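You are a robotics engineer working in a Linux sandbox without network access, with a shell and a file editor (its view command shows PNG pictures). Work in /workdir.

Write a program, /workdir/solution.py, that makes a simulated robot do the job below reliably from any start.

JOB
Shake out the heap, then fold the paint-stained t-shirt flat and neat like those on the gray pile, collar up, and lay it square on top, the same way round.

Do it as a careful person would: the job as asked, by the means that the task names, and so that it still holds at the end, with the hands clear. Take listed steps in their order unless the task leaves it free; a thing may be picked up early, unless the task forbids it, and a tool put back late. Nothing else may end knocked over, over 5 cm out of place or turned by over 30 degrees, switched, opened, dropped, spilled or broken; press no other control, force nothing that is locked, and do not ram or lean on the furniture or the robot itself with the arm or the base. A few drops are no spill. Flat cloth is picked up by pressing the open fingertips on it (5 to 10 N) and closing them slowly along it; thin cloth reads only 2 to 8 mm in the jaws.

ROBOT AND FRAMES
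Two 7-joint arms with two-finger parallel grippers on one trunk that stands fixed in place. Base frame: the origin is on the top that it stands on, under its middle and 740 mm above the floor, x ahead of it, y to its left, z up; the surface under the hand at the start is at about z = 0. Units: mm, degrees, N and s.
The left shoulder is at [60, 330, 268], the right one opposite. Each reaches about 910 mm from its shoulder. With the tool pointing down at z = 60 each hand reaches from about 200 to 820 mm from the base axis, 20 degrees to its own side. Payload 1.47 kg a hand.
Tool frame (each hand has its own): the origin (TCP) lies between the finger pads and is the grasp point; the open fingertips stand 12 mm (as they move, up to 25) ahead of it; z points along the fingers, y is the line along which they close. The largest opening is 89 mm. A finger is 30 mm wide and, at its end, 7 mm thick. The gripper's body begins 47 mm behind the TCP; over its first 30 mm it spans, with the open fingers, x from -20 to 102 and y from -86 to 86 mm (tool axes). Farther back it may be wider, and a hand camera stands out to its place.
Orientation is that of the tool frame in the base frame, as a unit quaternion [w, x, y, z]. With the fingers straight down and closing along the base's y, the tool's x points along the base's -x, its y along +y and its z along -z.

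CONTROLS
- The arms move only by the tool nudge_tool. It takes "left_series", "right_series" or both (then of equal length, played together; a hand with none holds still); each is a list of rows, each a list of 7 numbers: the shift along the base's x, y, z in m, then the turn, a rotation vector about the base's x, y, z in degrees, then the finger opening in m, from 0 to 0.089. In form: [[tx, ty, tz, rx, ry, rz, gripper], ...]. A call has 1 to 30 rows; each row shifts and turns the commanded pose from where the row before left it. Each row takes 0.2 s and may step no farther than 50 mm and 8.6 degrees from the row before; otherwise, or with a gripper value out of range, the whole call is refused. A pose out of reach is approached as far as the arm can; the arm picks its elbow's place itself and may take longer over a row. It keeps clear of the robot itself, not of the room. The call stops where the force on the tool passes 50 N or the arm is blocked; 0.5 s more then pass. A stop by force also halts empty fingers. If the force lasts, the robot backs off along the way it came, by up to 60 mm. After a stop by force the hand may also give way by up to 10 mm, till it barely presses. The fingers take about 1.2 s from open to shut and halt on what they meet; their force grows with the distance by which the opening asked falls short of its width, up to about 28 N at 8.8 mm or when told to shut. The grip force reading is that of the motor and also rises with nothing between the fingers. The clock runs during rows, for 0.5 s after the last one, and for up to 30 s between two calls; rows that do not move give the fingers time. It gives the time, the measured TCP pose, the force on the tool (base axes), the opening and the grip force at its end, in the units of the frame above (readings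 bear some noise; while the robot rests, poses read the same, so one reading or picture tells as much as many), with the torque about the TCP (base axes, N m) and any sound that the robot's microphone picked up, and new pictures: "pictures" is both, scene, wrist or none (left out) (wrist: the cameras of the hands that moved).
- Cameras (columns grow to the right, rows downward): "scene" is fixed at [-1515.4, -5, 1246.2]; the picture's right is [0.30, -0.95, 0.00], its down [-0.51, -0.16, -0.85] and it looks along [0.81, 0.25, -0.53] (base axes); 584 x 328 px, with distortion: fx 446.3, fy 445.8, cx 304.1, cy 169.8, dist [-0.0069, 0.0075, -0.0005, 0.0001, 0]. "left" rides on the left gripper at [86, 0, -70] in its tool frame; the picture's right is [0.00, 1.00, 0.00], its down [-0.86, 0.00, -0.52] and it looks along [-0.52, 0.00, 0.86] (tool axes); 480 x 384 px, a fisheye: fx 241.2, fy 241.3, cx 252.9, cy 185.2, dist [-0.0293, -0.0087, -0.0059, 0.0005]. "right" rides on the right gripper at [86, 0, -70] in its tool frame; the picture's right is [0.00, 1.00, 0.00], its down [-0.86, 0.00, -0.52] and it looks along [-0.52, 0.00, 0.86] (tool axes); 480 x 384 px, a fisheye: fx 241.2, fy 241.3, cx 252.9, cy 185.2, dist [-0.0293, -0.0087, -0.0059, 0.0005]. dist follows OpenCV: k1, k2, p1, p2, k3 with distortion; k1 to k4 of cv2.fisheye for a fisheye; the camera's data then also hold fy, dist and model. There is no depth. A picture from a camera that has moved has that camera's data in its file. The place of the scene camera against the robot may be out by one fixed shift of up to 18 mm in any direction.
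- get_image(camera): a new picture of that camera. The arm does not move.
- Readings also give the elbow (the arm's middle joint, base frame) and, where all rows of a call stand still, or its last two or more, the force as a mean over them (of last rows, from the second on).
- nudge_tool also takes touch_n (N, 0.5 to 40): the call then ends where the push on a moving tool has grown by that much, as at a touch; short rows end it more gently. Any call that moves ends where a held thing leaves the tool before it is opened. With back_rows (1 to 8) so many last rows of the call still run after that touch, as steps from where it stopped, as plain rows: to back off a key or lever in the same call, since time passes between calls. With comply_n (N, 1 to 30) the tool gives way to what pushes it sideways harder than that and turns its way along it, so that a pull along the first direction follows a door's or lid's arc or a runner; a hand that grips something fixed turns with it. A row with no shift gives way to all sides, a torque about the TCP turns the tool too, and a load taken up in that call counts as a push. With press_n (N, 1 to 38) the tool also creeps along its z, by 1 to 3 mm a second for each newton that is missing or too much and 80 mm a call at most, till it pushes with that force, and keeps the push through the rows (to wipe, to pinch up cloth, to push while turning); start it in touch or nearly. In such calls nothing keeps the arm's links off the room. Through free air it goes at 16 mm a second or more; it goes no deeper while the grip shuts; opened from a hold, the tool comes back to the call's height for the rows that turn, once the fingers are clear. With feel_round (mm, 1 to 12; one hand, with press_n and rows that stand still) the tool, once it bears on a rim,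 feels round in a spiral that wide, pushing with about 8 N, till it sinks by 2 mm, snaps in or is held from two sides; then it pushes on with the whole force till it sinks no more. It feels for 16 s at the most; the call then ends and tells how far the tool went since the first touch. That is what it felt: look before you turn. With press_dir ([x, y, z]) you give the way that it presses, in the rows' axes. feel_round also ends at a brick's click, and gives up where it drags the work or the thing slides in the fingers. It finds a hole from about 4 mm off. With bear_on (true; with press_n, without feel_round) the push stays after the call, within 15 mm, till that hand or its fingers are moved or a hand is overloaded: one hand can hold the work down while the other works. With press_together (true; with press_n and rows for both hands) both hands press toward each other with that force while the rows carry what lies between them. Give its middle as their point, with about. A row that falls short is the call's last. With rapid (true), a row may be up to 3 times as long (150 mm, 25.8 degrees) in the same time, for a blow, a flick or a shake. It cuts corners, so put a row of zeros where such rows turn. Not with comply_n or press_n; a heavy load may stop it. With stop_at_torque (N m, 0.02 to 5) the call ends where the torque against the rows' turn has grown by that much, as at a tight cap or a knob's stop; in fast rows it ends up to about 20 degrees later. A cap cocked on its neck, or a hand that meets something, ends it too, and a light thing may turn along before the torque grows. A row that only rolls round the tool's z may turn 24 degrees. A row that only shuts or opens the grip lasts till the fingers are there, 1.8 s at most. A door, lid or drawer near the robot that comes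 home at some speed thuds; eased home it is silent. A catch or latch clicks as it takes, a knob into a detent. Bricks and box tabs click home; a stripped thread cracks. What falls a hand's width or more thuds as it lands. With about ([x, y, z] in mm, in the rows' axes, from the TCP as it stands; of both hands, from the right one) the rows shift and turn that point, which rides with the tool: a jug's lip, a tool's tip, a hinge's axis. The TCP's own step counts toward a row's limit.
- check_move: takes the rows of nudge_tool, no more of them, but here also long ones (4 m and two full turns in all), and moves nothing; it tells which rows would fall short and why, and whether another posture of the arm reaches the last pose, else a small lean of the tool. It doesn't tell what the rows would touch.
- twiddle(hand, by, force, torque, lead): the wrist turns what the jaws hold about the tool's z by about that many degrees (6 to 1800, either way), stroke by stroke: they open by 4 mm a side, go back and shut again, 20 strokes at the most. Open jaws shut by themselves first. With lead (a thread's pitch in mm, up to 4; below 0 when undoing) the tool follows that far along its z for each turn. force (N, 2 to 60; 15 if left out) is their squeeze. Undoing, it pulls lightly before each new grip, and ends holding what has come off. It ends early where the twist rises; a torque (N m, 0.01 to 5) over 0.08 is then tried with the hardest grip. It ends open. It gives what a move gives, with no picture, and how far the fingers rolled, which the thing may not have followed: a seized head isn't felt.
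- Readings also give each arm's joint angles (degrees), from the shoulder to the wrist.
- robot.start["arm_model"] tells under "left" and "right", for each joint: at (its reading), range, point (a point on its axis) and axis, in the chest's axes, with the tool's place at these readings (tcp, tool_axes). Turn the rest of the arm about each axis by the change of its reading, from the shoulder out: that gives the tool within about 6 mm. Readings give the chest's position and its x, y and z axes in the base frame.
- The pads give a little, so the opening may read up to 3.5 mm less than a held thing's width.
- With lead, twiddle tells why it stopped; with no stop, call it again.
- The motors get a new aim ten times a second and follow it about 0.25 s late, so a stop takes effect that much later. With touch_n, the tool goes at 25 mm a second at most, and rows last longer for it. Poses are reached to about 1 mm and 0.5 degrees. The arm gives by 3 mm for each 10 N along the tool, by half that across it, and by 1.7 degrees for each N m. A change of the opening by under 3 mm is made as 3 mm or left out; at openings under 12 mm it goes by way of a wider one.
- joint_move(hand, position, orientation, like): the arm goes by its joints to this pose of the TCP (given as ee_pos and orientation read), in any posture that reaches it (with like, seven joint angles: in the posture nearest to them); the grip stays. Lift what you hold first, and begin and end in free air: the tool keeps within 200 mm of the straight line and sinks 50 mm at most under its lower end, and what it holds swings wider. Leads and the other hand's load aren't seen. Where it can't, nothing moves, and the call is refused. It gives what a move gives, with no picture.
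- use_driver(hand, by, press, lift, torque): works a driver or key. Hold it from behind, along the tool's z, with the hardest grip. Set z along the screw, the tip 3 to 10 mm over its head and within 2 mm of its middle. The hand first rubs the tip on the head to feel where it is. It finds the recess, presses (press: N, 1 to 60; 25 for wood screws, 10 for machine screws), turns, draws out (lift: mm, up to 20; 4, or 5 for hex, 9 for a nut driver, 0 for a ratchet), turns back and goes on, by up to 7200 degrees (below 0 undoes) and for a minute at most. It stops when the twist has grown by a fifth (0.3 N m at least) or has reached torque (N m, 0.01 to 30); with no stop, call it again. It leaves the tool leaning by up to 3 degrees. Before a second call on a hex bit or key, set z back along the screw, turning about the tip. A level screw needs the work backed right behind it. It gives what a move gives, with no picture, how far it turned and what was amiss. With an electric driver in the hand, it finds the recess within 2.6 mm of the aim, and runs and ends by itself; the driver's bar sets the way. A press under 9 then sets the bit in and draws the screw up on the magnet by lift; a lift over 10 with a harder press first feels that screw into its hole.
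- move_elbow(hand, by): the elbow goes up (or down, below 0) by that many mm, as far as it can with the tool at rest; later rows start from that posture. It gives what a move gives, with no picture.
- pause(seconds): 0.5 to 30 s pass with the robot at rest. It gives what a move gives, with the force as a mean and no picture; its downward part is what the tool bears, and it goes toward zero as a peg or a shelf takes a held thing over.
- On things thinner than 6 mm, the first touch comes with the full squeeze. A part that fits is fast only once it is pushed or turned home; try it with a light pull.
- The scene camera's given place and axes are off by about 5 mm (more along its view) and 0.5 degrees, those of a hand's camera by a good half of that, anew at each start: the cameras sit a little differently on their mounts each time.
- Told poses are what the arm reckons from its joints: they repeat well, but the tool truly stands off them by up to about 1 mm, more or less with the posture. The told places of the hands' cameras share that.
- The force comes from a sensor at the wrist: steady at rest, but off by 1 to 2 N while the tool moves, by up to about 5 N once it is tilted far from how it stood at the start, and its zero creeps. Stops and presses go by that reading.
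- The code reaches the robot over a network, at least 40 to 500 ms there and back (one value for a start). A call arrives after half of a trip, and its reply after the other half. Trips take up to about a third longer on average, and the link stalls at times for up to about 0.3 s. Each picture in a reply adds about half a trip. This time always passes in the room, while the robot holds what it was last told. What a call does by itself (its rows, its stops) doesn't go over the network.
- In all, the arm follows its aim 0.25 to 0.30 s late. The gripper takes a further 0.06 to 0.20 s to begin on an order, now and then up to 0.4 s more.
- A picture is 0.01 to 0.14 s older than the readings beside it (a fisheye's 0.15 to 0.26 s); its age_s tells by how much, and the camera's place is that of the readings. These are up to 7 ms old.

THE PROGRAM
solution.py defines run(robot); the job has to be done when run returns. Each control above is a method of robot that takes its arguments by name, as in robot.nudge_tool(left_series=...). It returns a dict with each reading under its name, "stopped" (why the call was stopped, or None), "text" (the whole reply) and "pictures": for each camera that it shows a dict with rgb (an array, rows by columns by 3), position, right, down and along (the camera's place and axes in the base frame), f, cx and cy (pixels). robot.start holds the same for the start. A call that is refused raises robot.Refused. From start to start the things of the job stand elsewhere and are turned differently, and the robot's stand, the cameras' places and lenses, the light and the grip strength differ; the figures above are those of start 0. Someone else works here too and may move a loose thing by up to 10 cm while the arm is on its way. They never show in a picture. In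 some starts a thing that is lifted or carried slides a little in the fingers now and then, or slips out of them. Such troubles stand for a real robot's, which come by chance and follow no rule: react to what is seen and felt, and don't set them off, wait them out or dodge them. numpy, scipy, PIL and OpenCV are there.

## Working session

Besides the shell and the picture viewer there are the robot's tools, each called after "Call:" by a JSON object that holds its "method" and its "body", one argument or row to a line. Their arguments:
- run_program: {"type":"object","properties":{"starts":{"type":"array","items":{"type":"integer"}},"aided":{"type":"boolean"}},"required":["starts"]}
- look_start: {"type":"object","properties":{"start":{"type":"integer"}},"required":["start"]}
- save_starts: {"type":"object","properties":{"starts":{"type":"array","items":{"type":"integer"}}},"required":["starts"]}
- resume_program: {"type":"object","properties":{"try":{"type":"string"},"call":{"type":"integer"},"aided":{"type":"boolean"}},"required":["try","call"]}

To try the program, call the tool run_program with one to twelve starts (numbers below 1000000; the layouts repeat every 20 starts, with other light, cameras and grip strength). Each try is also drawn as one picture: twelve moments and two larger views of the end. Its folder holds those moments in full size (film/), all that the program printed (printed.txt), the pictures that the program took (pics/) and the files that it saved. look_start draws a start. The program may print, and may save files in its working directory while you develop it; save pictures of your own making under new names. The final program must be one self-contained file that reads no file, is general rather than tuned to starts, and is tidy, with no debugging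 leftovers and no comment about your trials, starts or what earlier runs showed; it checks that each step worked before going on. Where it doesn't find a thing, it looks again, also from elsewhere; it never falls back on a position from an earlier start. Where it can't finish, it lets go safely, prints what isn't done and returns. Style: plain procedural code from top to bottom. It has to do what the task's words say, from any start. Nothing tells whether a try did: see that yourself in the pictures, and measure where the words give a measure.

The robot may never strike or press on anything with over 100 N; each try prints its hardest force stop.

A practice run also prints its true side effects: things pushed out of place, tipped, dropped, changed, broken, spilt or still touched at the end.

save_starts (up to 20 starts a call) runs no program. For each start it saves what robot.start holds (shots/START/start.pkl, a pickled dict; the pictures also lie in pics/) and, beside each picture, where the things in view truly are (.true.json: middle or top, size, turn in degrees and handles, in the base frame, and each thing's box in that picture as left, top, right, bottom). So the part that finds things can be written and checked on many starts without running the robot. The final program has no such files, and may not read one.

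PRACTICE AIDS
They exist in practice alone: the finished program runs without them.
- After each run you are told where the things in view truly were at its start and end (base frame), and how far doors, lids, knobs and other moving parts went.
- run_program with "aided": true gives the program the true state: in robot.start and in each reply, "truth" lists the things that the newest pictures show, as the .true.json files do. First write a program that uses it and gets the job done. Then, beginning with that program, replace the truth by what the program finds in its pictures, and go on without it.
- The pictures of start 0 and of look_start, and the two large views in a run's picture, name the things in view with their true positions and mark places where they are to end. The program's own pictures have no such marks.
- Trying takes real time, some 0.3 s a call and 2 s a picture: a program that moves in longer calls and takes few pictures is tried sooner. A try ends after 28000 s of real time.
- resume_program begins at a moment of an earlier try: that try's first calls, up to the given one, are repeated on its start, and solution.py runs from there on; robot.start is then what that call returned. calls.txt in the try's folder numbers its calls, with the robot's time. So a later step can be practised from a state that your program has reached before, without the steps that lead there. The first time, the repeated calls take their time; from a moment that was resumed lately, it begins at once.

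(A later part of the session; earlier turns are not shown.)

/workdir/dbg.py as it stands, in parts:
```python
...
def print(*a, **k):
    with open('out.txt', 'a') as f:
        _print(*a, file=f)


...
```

View /workdir/v/o.png

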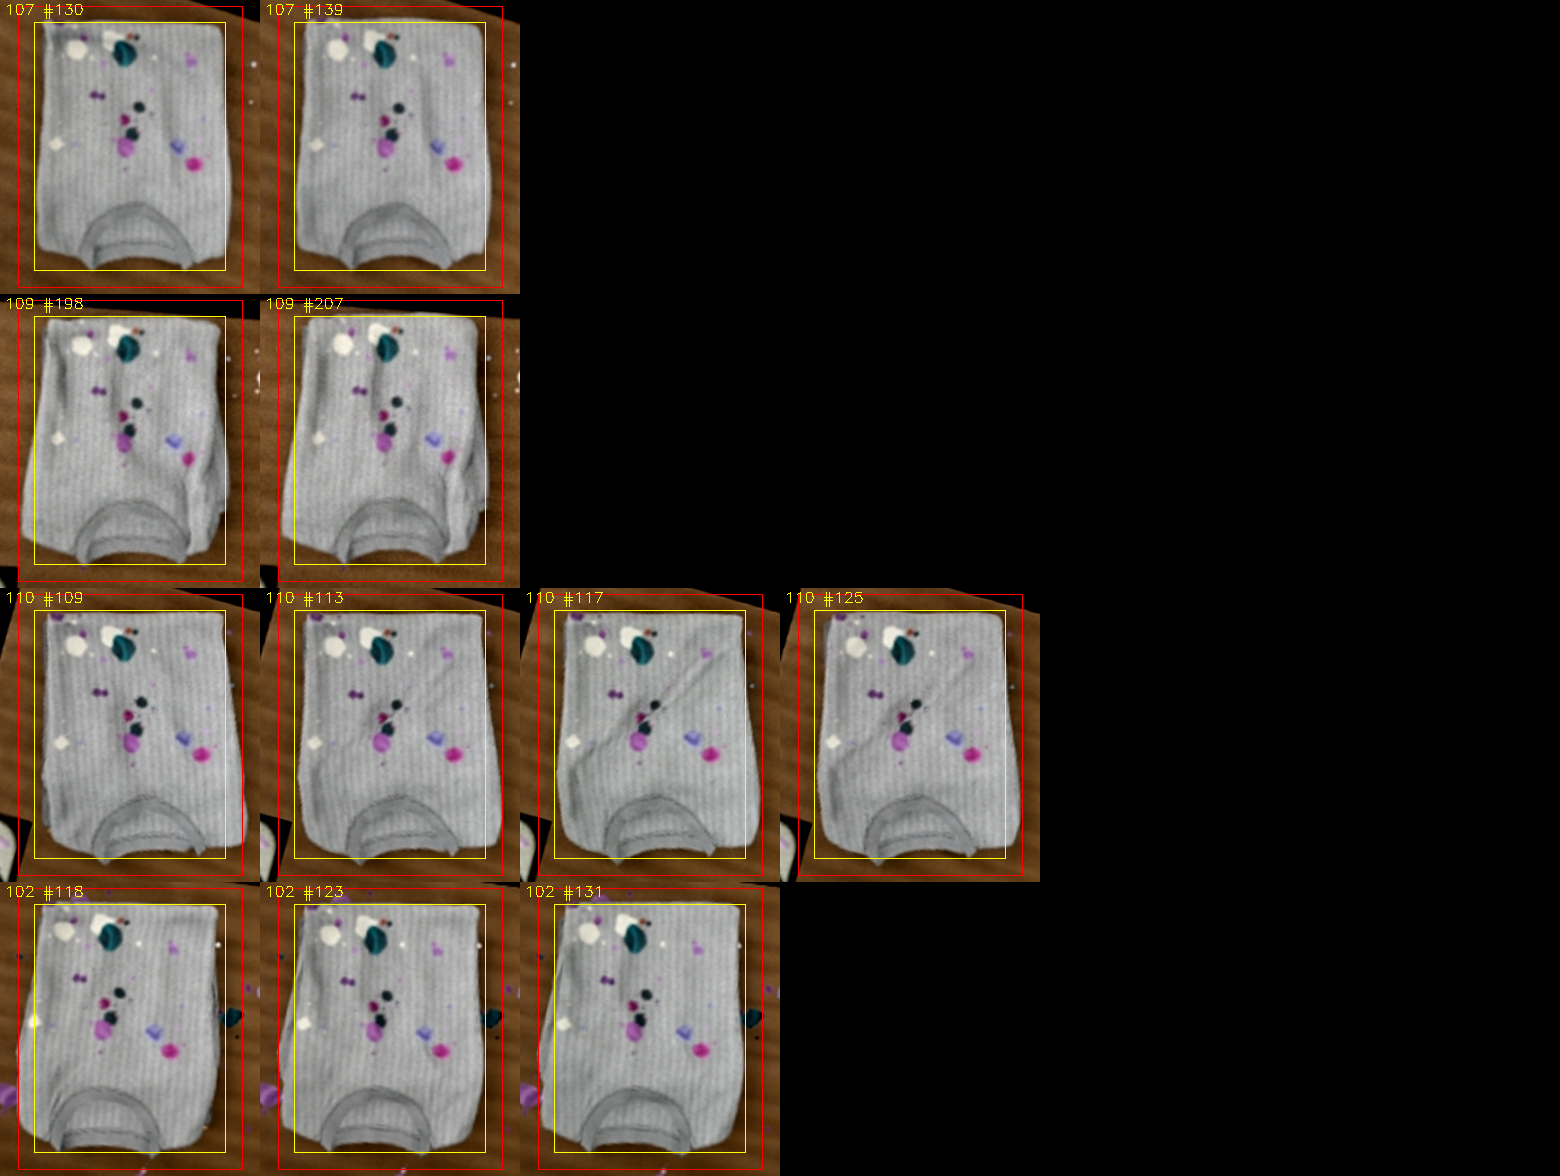

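View /workdir/v/a.png

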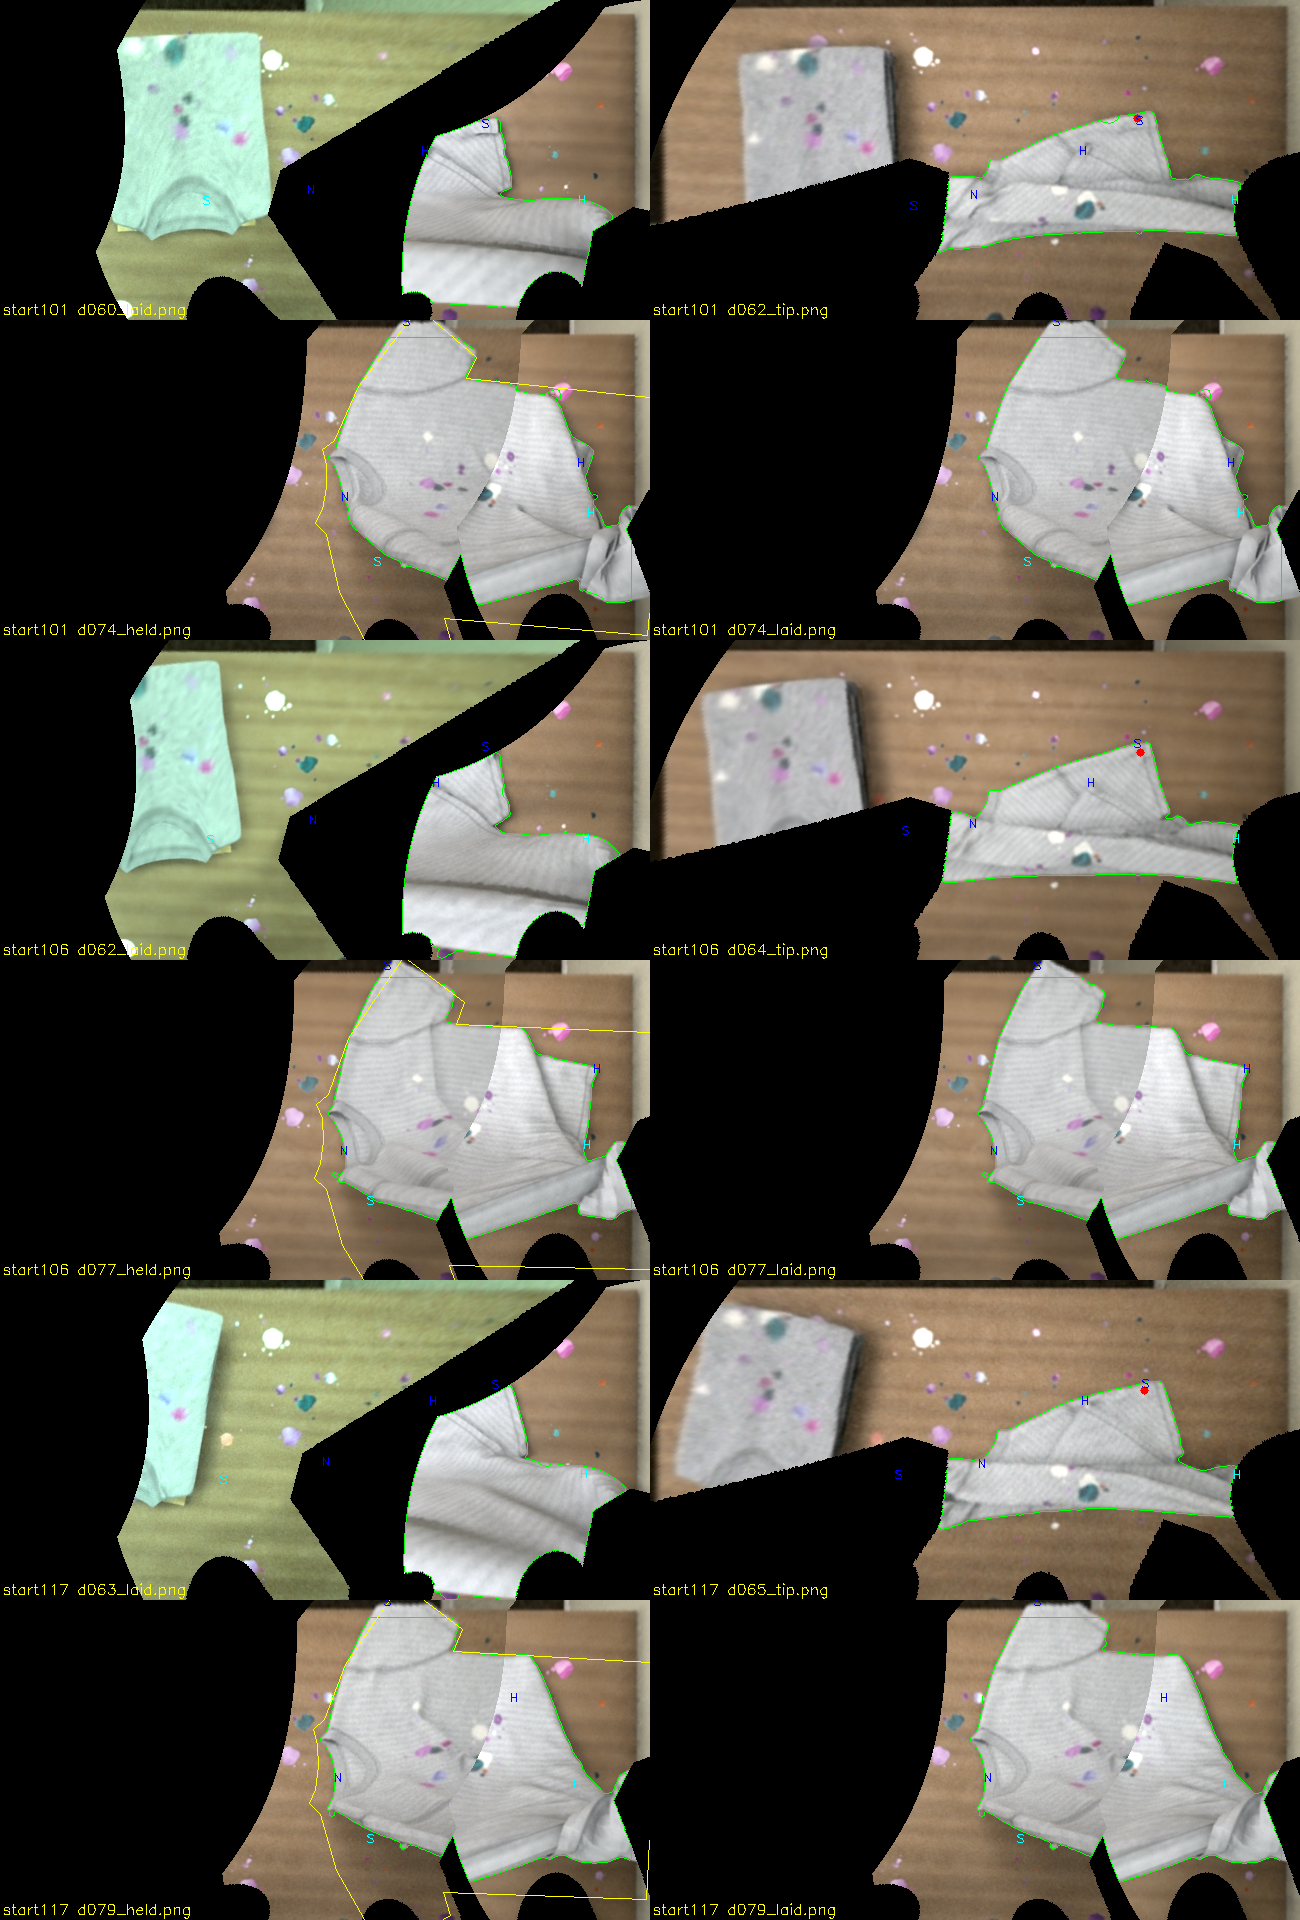

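```bash
cd /workdir; cat sc.py; for s in 101 106 117 100 115 107 110 102 103; do echo $s $(ls runs/027_start$s/pics | grep scene.png | tr '\n' ' ') $(ls runs/027_start$s | grep held | tr '\n' ' '); done; grep -B12 "held fit" runs/027_start101/out.txt | cut -c1-190 | head -40;  grep -B12 "held fit" runs/027_start107/out.txt | cut -c1-190 | head -20
```

```text
"""python sc.py run:call ... : scene pictures of those calls"""
import sys,json,glob,os,cv2,numpy as np
ims=[]
for a in sys.argv[1:]:
    d,c=a.split(':'); d='runs/'+d; c=int(c); log=[json.loads(l) for l in open(d+'/log.jsonl')]
    ent=[e['call'] for e in log if e['call']>0 and e['shots']==['scene']]; F=[f for f in sorted(glob.glob(d+'/pics/*scene.png')) if not os.path.basename(f).startswith('000')]
    if len(F)>len(ent)+1: F=F[len(F)-len(ent):]
    im=cv2.resize(cv2.imread(F[ent.index(c)]),(640,360)); cv2.putText(im,a,(4,16),0,0.55,(0,255,255),1); ims.append(im)
while len(ims)%2: ims.append(ims[0]*0)
cv2.imwrite('v/m.png',np.vstack([np.hstack(ims[i:i+2]) for i in range(0,len(ims),2)]))
101 000_scene.png 041_scene.png 057_scene.png 073_scene.png 090_scene.png 116_scene.png 133_scene.png 159_scene.png 174_scene.png 188_scene.png 203_scene.png 225_scene.png 240_scene.png d074_held.png d176_held.png
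106 000_scene.png 040_scene.png 059_scene.png 075_scene.png 093_scene.png 116_scene.png 133_scene.png 158_scene.png 184_scene.png 199_scene.png 213_scene.png 226_scene.png 242_scene.png d077_held.png d183_held.png
117 000_scene.png 044_scene.png 061_scene.png 077_scene.png 096_scene.png 120_scene.png 136_scene.png 163_scene.png 177_scene.png 191_scene.png 206_scene.png 226_scene.png d079_held.png d177_held.png
100 000_scene.png 040_scene.png 059_scene.png 075_scene.png 092_scene.png 101_scene.png 132_scene.png 144_scene.png 163_scene.png 180_scene.png 196_scene.png 211_scene.png 230_scene.png 244_scene.png 260_scene.png d076_held.png
115 000_scene.png 056_scene.png 074_scene.png 100_scene.png 118_scene.png 144_scene.png 158_scene.png 172_scene.png 188_scene.png 209_scene.png d058_held.png d160_held.png
107 000_scene.png 043_scene.png 069_scene.png 086_scene.png 109_scene.png 125_scene.png 138_scene.png d069_held.png
110 000_scene.png 042_scene.png 059_scene.png 081_scene.png 095_scene.png 111_scene.png d049_held.png
102 000_scene.png 043_scene.png 060_scene.png 082_scene.png 098_scene.png 112_scene.png 125_scene.png d050_held.png
103 000_scene.png 042_scene.png 059_scene.png 083_scene.png 100_scene.png 116_scene.png 131_scene.png 146_scene.png d050_held.png
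   truth #59 [[301, -383, 233], [399, -69, 20], [298, 368, 247], [453, -191, 9], [321, 159, 2]] open 0.22 top 263.0 up
   ribs 52 50
   turn left 0 742 far 466.0
   truth #62 [[302, -389, 147], [400, -85, 18], [290, 254, 8], [460, -199, 9], [312, 133, 2]] open 0.3 top 177.0 up
   shut #64 t=137.7 wall=2046 | l [464, -194, 0] w=4.1 ff=4 F=[-0.1, -1.1, 3.7] | r [330, -370, 150] w=5.1 ff=28 F=[-0.1, 0.4, -0.6]
gap 344 pull 0.0 #66 t=142.9 wall=2146 | l [600, -26, 680] w=3.5 ff=4 F=[0.5, -1.3, -1.6] | r [600, -370, 680] w=4.9 ff=28 F=[-0.4, 0.0, 0.0]
gap 388 pull 0.7 #67 t=143.8 wall=2161 | l [600, 18, 680] w=3.5 ff=4 F=[1.0, -1.7, -2.4] | r [600, -370, 680] w=4.9 ff=28 F=[-0.3, 0.7, -0.5]
gap 410 pull 1.2 #68 t=144.6 wall=2174 | l [600, 40, 680] w=3.5 ff=4 F=[0.3, -1.8, -1.5] | r [600, -370, 680] w=4.9 ff=28 F=[-0.2, 1.2, 0.0]
gap 432 pull 1.8 #69 t=145.5 wall=2186 | l [600, 62, 680] w=3.5 ff=4 F=[0.4, -3.0, -1.8] | r [600, -370, 680] w=4.9 ff=28 F=[-0.5, 1.8, 0.2]
   truth #71 [[591, -381, 657], [496, -354, 297], [588, -113, 25], [592, 65, 683], [574, 76, 332]] open 0.09 top 704.0 down
laid #72 t=152.8 wall=2322 | l [222, 26, 318] w=3.5 ff=4 F=[0.5, -1.9, -1.1] | r [329, -382, 225] w=4.9 ff=28 F=[-0.6, 1.8, 0.2]
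   truth #73 [[315, -400, 215], [415, -380, 2], [698, -33, -11], [218, 25, 328], [347, 92, 12]] open 0.49 top 334.0 up
   held fit [ 307. -536.   85.] 7808.0 5096.0
--
   truth #161 [[432, -54, 14], [331, -374, 235], [535, -164, 3], [302, 372, 248], [369, 179, 2]] open 0.31 top 265.0 up
   ribs 43 52
   turn left 0 733 far 472.0
   truth #164 [[432, -55, 15], [330, -374, 145], [536, -163, 2], [341, 272, 69], [364, 171, 2]] open 0.37 top 174.0 up
   shut #166 t=332.7 wall=5009 | l [524, -160, 0] w=3.5 ff=28 F=[0.0, -0.7, 2.8] | r [330, -370, 150] w=4.3 ff=28 F=[-0.2, 0.7, -0.1]
gap 357 pull 0.3 #168 t=339.2 wall=5082 | l [600, -13, 680] w=3.5 ff=28 F=[0.4, -0.6, -1.4] | r [600, -370, 680] w=4.1 ff=28 F=[-0.2, 0.5, 0.4]
gap 401 pull 0.2 #169 t=340.4 wall=5093 | l [600, 31, 680] w=3.5 ff=28 F=[0.8, -1.2, -1.8] | r [600, -370, 680] w=4.1 ff=28 F=[-0.4, 0.4, 0.3]
gap 445 pull 1.3 #170 t=341.5 wall=5104 | l [600, 75, 680] w=3.5 ff=28 F=[0.5, -2.0, -1.7] | r [600, -370, 680] w=4.1 ff=28 F=[-0.2, 1.5, 0.2]
gap 467 pull 2.2 #171 t=342.6 wall=5114 | l [600, 97, 680] w=3.5 ff=28 F=[0.3, -2.8, -1.5] | r [600, -370, 680] w=4.3 ff=28 F=[-0.5, 2.4, 0.3]
   truth #173 [[534, -362, 254], [604, -374, 677], [603, 100, 676], [576, -78, 34], [572, 108, 335]] open 0.1 top 702.0 up
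laid #174 t=350.0 wall=5208 | l [216, 61, 318] w=3.5 ff=28 F=[0.6, -1.6, -1.3] | r [329, -382, 225] w=4.1 ff=28 F=[-0.4, 2.2, 0.4]
   truth #175 [[552, -330, 2], [333, -383, 220], [217, 66, 316], [684, 65, 1], [311, 144, 10]] open 0.56 top 335.0 down
   held fit [ 325. -470.   87.] 4720.0 11136.0
   truth #54 [[343, -362, 249], [429, -88, 19], [295, 321, 235], [550, -112, 11], [391, 225, 2]] open 0.3 top 269.0 up
   ribs 47 67
   turn left 0 675 far 558.0
   truth #57 [[344, -362, 158], [430, -90, 18], [335, 306, 64], [551, -112, 10], [385, 219, 2]] open 0.35 top 169.0 up
   shut #59 t=128.6 wall=1993 | l [536, -112, 0] w=4.8 ff=7 F=[-0.3, -1.1, 2.6] | r [330, -370, 150] w=4.3 ff=28 F=[0.0, 0.5, -0.4]
gap 397 pull 0.4 #61 t=133.4 wall=2091 | l [600, 27, 680] w=4.3 ff=6 F=[0.1, -1.0, -1.8] | r [600, -370, 680] w=4.1 ff=28 F=[1.0, 1.5, -2.0]
gap 441 pull 0.3 #62 t=134.4 wall=2105 | l [600, 71, 680] w=4.3 ff=6 F=[0.1, -0.7, -1.6] | r [600, -370, 680] w=4.1 ff=28 F=[1.0, 1.4, -1.8]
gap 485 pull 1.2 #63 t=135.3 wall=2117 | l [600, 115, 680] w=4.3 ff=7 F=[0.5, -1.8, -1.6] | r [600, -370, 680] w=4.1 ff=28 F=[1.2, 2.3, -1.7]
gap 507 pull 1.9 #64 t=136.1 wall=2129 | l [600, 137, 680] w=4.3 ff=6 F=[0.3, -2.3, -1.2] | r [600, -370, 680] w=4.3 ff=28 F=[1.3, 3.0, -2.0]
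   truth #66 [[602, -361, 694], [511, -344, 265], [626, -12, 27], [591, 138, 685], [587, 156, 333]] open 0.09 top 697.0 down
laid #67 t=143.4 wall=2260 | l [209, 111, 318] w=4.8 ff=6 F=[0.8, -1.6, -1.0] | r [340, -369, 225] w=4.1 ff=28 F=[0.1, 1.8, -0.1]
   truth #68 [[346, -355, 233], [490, -360, 2], [664, 113, 6], [206, 109, 328], [293, 191, 5]] open 0.57 top 341.0 up
   held fit [ 330. -431.   91.] 1804.0 5488.0
```

```bash
cd /workdir; python - <<'E'
import cv2,numpy as np
ims=[]
for s,n in ((101,73),(101,90),(106,75),(106,93),(117,77),(117,96),(100,75),(100,92),(107,69),(107,86),(110,59),(102,60)):
    im=cv2.imread('runs/027_start%d/pics/%03d_scene.png'%(s,n))[20:260,150:470]
    im=cv2.resize(im,None,fx=1.6,fy=1.6,interpolation=cv2.INTER_CUBIC); cv2.putText(im,'%d %d'%(s,n),(4,16),0,0.6,(0,255,255),2); ims.append(im)
cv2.imwrite('v/m.png',np.vstack([np.hstack(ims[i:i+4]) for i in range(0,12,4)]))
E
```

```text
(no output)
```

View /workdir/v/m.png

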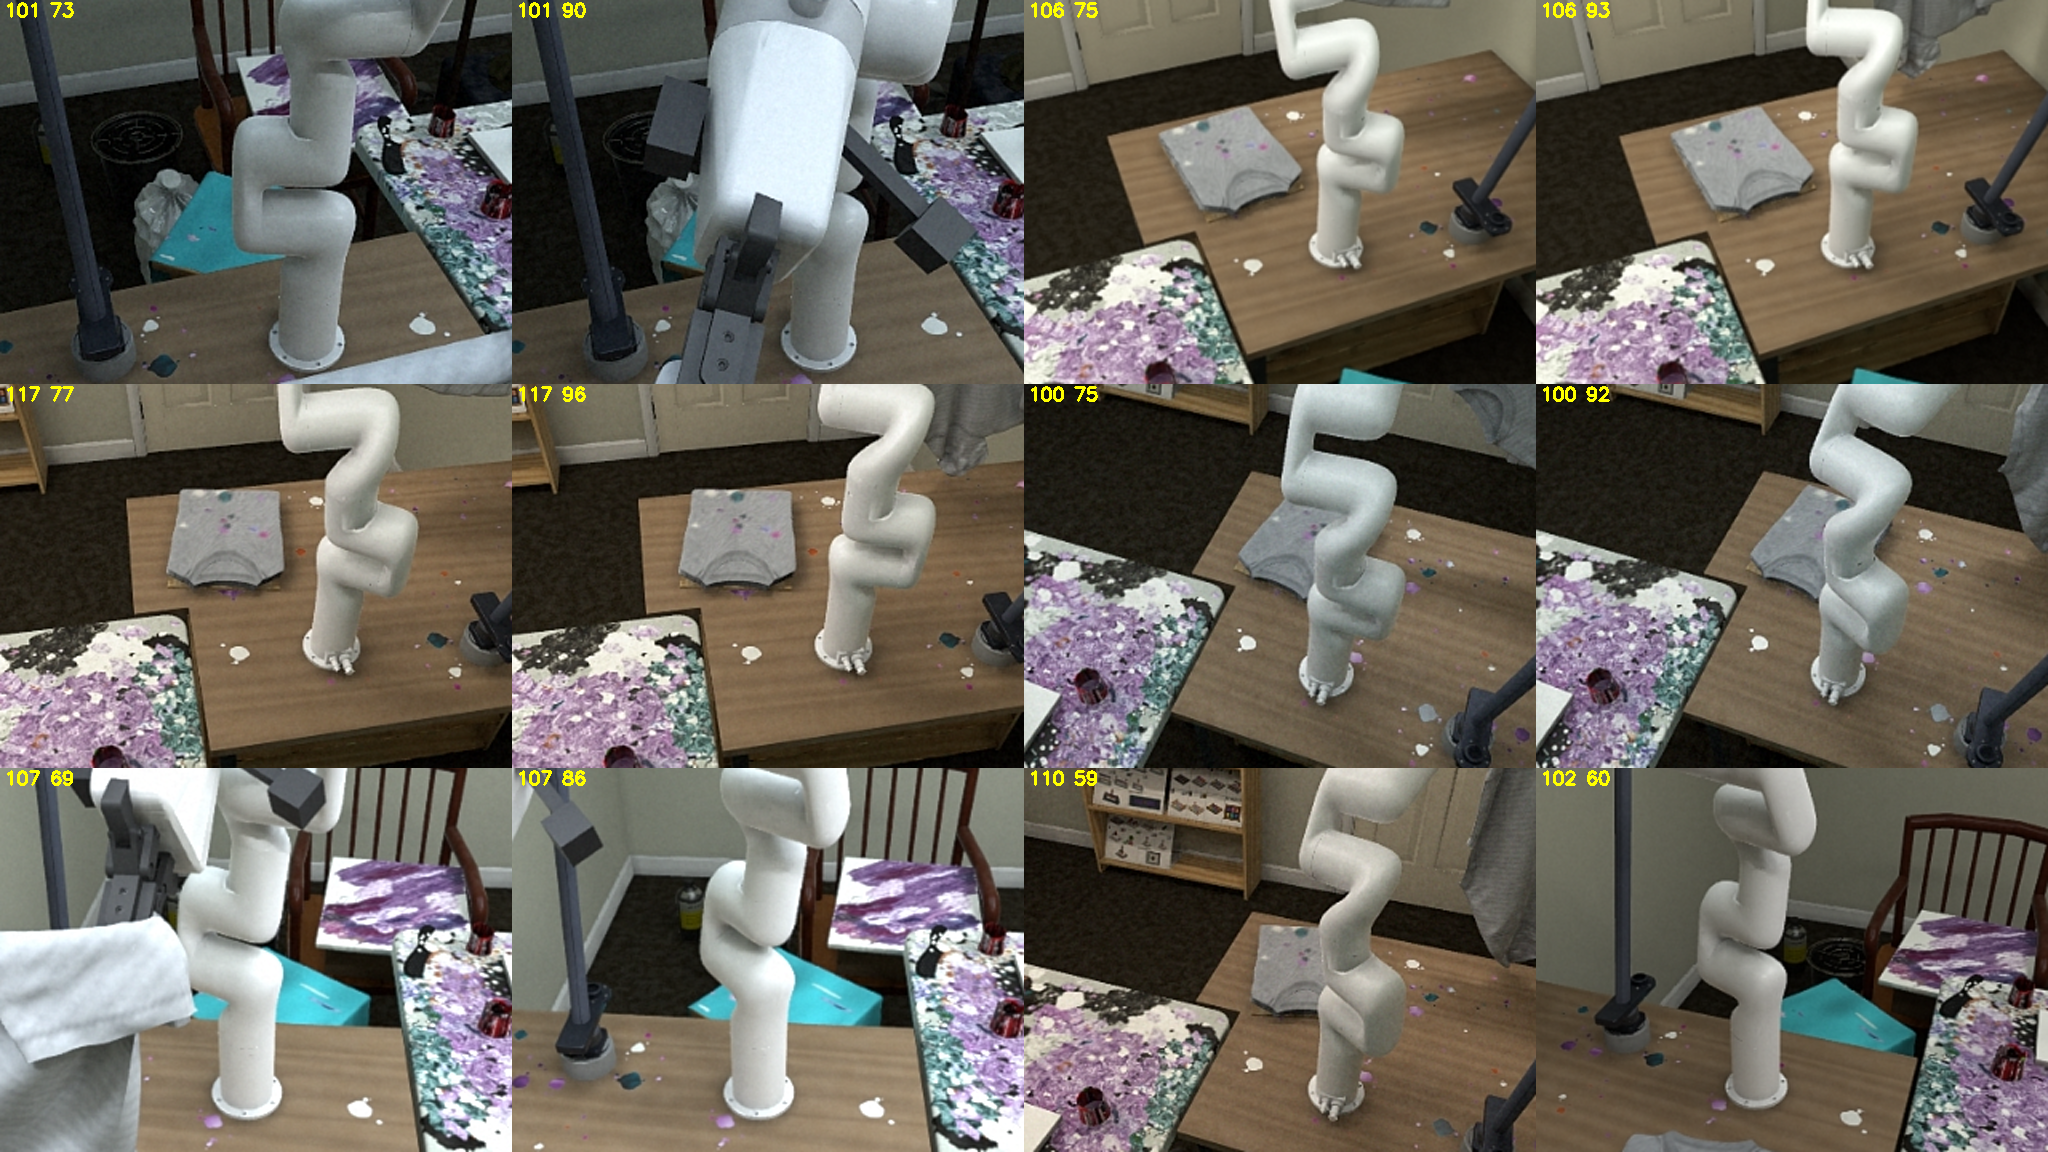

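```bash
cd /workdir; ls runs/027_start101/pics | sed -n '30,75p' | grep png | tr '\n' ' '; python - <<'E'
import cv2,numpy as np,glob,json,os
ims=[]
for s,c in ((101,74),(106,77),(117,79),(100,76),(107,69),(102,50)):
    d='runs/027_start%d'%s
    L=[json.loads(l) for l in open(d+'/log.jsonl')]
    ent=[e['call'] for e in L if e['call']>0 and e['shots']==['right']]
    F=[f for f in sorted(glob.glob(d+'/pics/*right.png')) if not os.path.basename(f).startswith('000')]
    se=[e['call'] for e in L if e['call']>0 and e['shots']==['scene']]
    G=[f for f in sorted(glob.glob(d+'/pics/*scene.png')) if not os.path.basename(f).startswith('000')]
    k=ent.index(c)
    row=[cv2.imread(F[k-2]),cv2.imread(F[k-1]),cv2.imread(F[k])]
    j=max(i for i,x in enumerate(se) if x<c)
    row.append(cv2.resize(cv2.imread(G[j]),(684,384)))
    im=np.hstack(row); cv2.putText(im,'%d'%s,(4,16),0,0.6,(0,255,255),2); ims.append(im)
cv2.imwrite('v/m.png',cv2.resize(np.vstack(ims),None,fx=0.85,fy=0.85))
E
```

```text
047_left.png 057_scene.png 059_left.png 060_right.png 063_right.png 073_scene.png 075_left.png 076_right.png 079_left.png 090_scene.png 092_left.png 093_right.png 095_left.png 096_right.png 099_left.png 116_scene.png 118_left.png 119_right.png 121_left.png 133_scene.png 136_left.png 137_right.png 139_right.png 
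```

View /workdir/v/m.png

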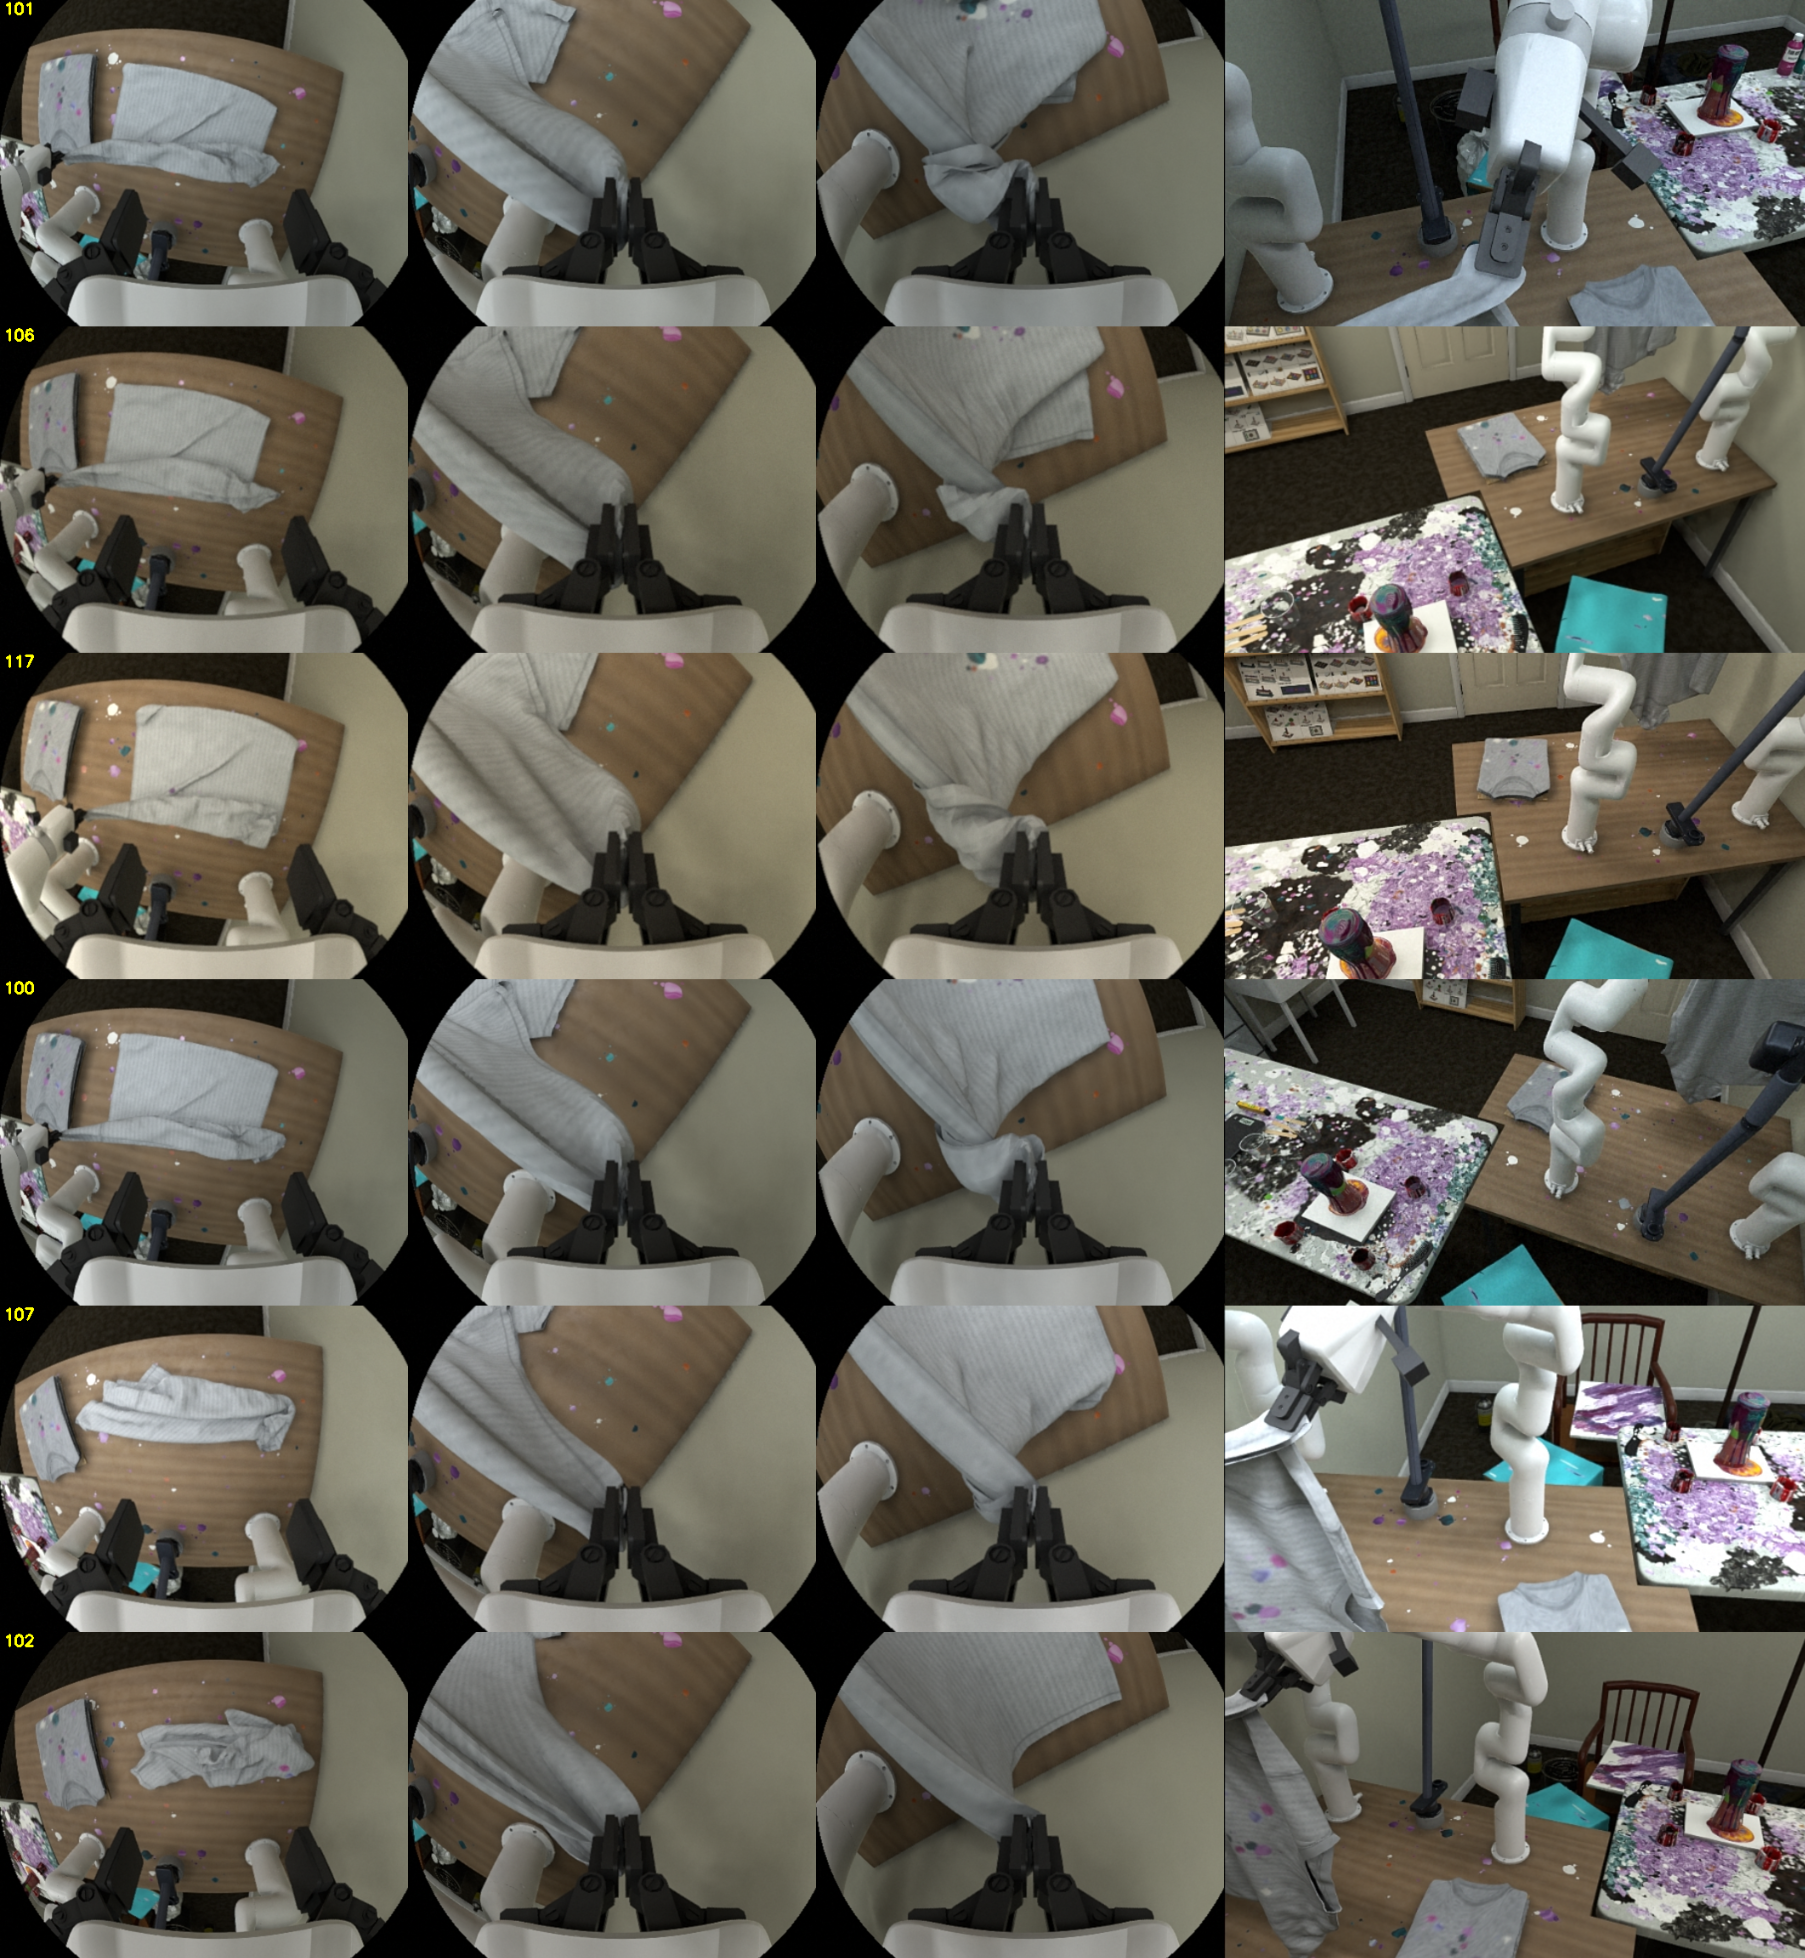

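```bash
cd /workdir; grep -n "take_far_corner('right'\|far_corner.*right\|regrasp" old/*.py | cut -c1-170 | head -30; cat > t19.py <<'E'
import re,glob,sys
for f in sorted(glob.glob('runs/02[4-7]_start*/out.txt')):
    seq=[];gap=None
    for l in open(f):
        m=re.match(r'gap (\d+) pull',l)
        if m: gap=int(m.group(1))
        m=re.match(r'\s+ribs (\d+) (\d+)',l)
        if m and gap: rb=(int(m.group(1)),int(m.group(2)))
        m=re.match(r'\s+held fit \[(.*)\] (\S+) (\S+)',l)
        if m: seq.append('HELD(g%d %s %d/%d)'%(gap,' '.join(m.group(1).split()),float(m.group(2)),float(m.group(3))))
        m=re.match(r'\s+turn (\w+)',l)
        if m: seq.append('%s(g%d r%d)'%(m.group(1)[:3],gap,rb[0]))
        m=re.match(r'\s+flat fit \[(.*)\] (\S+)',l)
        if m and seq and seq[-1].startswith('HELD'): seq.append('FLAT %d'%float(m.group(2)))
    print(f[5:17],' '.join(seq))
E
python t19.py
```

```text
old/job_025.py:213:            take_far_corner('right', -50)
old/job_025b.py:213:            take_far_corner('right', -50)
old/job_027.py:256:            take_far_corner('right', -50)
024_start40/ 
024_start42/ lef(g721 r42)
024_start44/ lef(g675 r43)
024_start46/ rig(g607 r179)
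024_start50/ lef(g725 r45)
024_start53/ 
024_start56/ 
024_start59/ lef(g743 r42)
025_start62/ lef(g714 r45) HELD(g519 305. -445. 87. 0/2932) FLAT 48 lef(g704 r133) rig(g682 r177) lef(g732 r50) HELD(g483 279. -492. 86. 3460/11280) FLAT 12364 lef(g626 r142) rig(g569 r177) lef(g739 r45)
025_start64/ lef(g718 r41) HELD(g542 323. -436. 92. 672/4004) FLAT 3048
025_start65/ lef(g669 r0) HELD(g497 345. -442. 94. 1420/7116) FLAT 7080 rig(g689 r179) lef(g671 r35) HELD(g432 309. -512. 88. 3388/7484) FLAT 17020
025_start66/ lef(g650 r0) lef(g680 r45) lef(g417 r16) lef(g703 r120) lef(g388 r14) rig(g669 r1) lef(g719 r50)
025_start67/ lef(g634 r148) rig(g564 r179) lef(g688 r51) HELD(g440 418. -380. 93. 16000/10596) rig(g440 r16) lef(g606 r0) lef(g653 r126) HELD(g478 462. -332. 110. 14848/15296) rig(g478 r20)
025_start70/ lef(g711 r44) HELD(g527 321. -407. 92. 516/4328) FLAT 3732 lef(g700 r137) rig(g644 r177) lef(g755 r48) HELD(g462 331. -463. 86. 3992/15840) FLAT 14372
025_start73/ lef(g655 r0) lef(g652 r0) lef(g524 r93) lef(g600 r0) rig(g508 r4) lef(g687 r143)
025_start74/ lef(g659 r40) HELD(g483 328. -456. 92. 3104/6624) FLAT 7016 lef(g594 r142) lef(g410 r29) lef(g558 r0)
025_start75/ lef(g702 r135) rig(g659 r0) lef(g739 r46) HELD(g458 332. -458. 94. 4824/11272) lef(g458 r91) rig(g640 r0) lef(g744 r36) HELD(g512 314. -421. 91. 544/3932) FLAT 10024
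025_start76/ lef(g646 r88) lef(g448 r0) lef(g680 r0) HELD(g507 473. -332. 112. 12244/12692) lef(g507 r25) lef(g700 r0) HELD(g521 257. -538. 85. 18000/18228) rig(g521 r7) lef(g587 r45)
025_start77/ lef(g659 r0) lef(g691 r113) HELD(g489 263. -458. 86. 200/10512) FLAT 12668 rig(g677 r0) lef(g709 r47) HELD(g475 327. -448. 89. 112/5852)
025_start78/ lef(g728 r41) HELD(g513 280. -429. 86. 1296/15452) FLAT 7984 lef(g697 r138) rig(g658 r179) lef(g741 r50) HELD(g432 359. -488. 93. 8876/12592) lef(g432 r91)
026_start80/ rig(g599 r0) lef(g344 r83) lef(g445 r67) lef(g344 r138) lef(g344 r72) rig(g366 r0) lef(g670 r155) rig(g554 r0) lef(g728 r41) HELD(g514 347. -431. 95. 4332/10588) FLAT 14996
026_start81/ lef(g658 r135) rig(g580 r1) lef(g724 r50) rig(g690 r49) rig(g610 r14) lef(g685 r119) rig(g699 r52) rig(g481 r26) lef(g711 r72) rig(g661 r24) lef(g646 r42)
026_start82/ lef(g716 r121) HELD(g536 316. -438. 88. 1600/7000) FLAT 2024 lef(g703 r142) rig(g657 r176) lef(g723 r30) HELD(g508 300. -474. 88. 1456/13784) FLAT 4652
026_start83/ lef(g722 r44) HELD(g536 379. -382. 100. 0/3664) FLAT 2924 lef(g596 r0) rig(g666 r2) lef(g723 r46)
026_start88/ lef(g690 r44) HELD(g501 356. -429. 96. 260/3860) FLAT 2256 lef(g679 r135) rig(g628 r176) lef(g731 r43) HELD(g491 360. -440. 94. 240/4352) FLAT 5904
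026_start89/ lef(g678 r48) HELD(g504 332. -432. 94. 2212/5900) FLAT 12232 lef(g701 r0) lef(g597 r89) HELD(g462 545. -257. 123. 10708/13208) lef(g462 r35) rig(g600 r80)
026_start90/ lef(g713 r44) HELD(g505 333. -427. 93. 336/3276) FLAT 4256 rig(g675 r139) lef(g388 r20) lef(g599 r83) rig(g628 r0)
026_start91/ rig(g604 r0) lef(g388 r24) lef(g675 r119) rig(g715 r0) lef(g544 r132) lef(g410 r18) lef(g720 r117) HELD(g525 280. -418. 86. 572/18120) FLAT 7448
026_start92/ lef(g712 r141) rig(g685 r0) lef(g740 r53) HELD(g481 297. -454. 85. 984/6920) FLAT 7048 lef(g677 r127) rig(g571 r7) lef(g666 r41) rig(g522 r109) lef(g344 r3) rig(g603 r127) lef(g498 r125) lef(g447 r128)
026_start93/ lef(g652 r41) lef(g632 r103) lef(g735 r33) HELD(g523 218. -453. 81. 3552/1928) rig(g523 r83) rig(g654 r1) lef(g704 r53) lef(g596 r87) lef(g733 r37) rig(g591 r84) lef(g410 r10) lef(g651 r57)
026_start95/ lef(g697 r137) rig(g654 r0) rig(g719 r42) HELD(g503 114. -457. 61. 1244/16832) lef(g503 r31) lef(g540 r103) HELD(g498 423. -286. 111. 12416/19688) rig(g498 r20) lef(g711 r41) HELD(g497 270. -430. 85. 628/11432) FLAT 6632
026_start99/ lef(g760 r46) HELD(g536 302. -442. 90. 60/3844) FLAT 808 rig(g640 r116) lef(g490 r131) HELD(g530 378. -337. 100. 9784/7760) rig(g530 r8) lef(g734 r47) rig(g602 r46)
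027_start100 lef(g671 r138) len(g693 r179) lef(g737 r48) HELD(g454 292. -460. 84. 3744/7924) FLAT 23100
027_start101 lef(g653 r137) len(g678 r175) lef(g742 r52) HELD(g432 307. -536. 85. 7808/5096) lef(g432 r86) lef(g690 r32) lef(g461 r91) lef(g692 r141) len(g712 r0) lef(g733 r43) HELD(g467 325. -470. 87. 4720/11136) FLAT 15576
027_start102 lef(g718 r40) HELD(g529 299. -437. 89. 0/3032) FLAT 8
027_start103 lef(g716 r47) HELD(g508 289. -463. 87. 2176/14560) FLAT 16060
027_start106 lef(g675 r135) len(g703 r0) lef(g721 r47) HELD(g432 319. -532. 88. 8572/4768) lef(g432 r90) lef(g677 r35) lef(g432 r83) tan(g632 r0) lef(g713 r60) lef(g631 r84) HELD(g432 152. -425. 71. 1276/3060) lef(g432 r39)
027_start107 tan(g608 r0) lef(g675 r47) HELD(g507 330. -431. 91. 1804/5488) FLAT 8032
027_start109 tan(g628 r0) lef(g721 r39) HELD(g529 304. -416. 90. 2624/7012) FLAT 12528
027_start110 lef(g759 r45) HELD(g533 346. -416. 94. 936/3952) FLAT 5288
027_start112 tan(g647 r0) tan(g605 r0) lef(g708 r142) len(g676 r0) lef(g742 r47) HELD(g477 286. -470. 84. 1408/8832) FLAT 7348
027_start113 lef(g619 r109) lef(g554 r112) tan(g344 r16) lef(g620 r52) lef(g643 r73) lef(g705 r135) lef(g618 r148) lef(g740 r44) HELD(g530 304. -445. 89. 1524/4304) FLAT 3728
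027_start115 lef(g629 r114) HELD(g507 212. -439. 78. 356/11708) lef(g507 r84) lef(g665 r29) lef(g498 r83) lef(g711 r139) len(g688 r0) lef(g736 r53) HELD(g509 299. -435. 86. 3928/13596) FLAT 16188
027_start117 lef(g706 r129) len(g595 r5) lef(g694 r46) HELD(g432 339. -523. 88. 10364/2204) lef(g432 r87) lef(g657 r28) lef(g452 r94) lef(g718 r141) len(g686 r179) lef(g758 r44) HELD(g480 360. -441. 92. 588/3448) FLAT 5540
```

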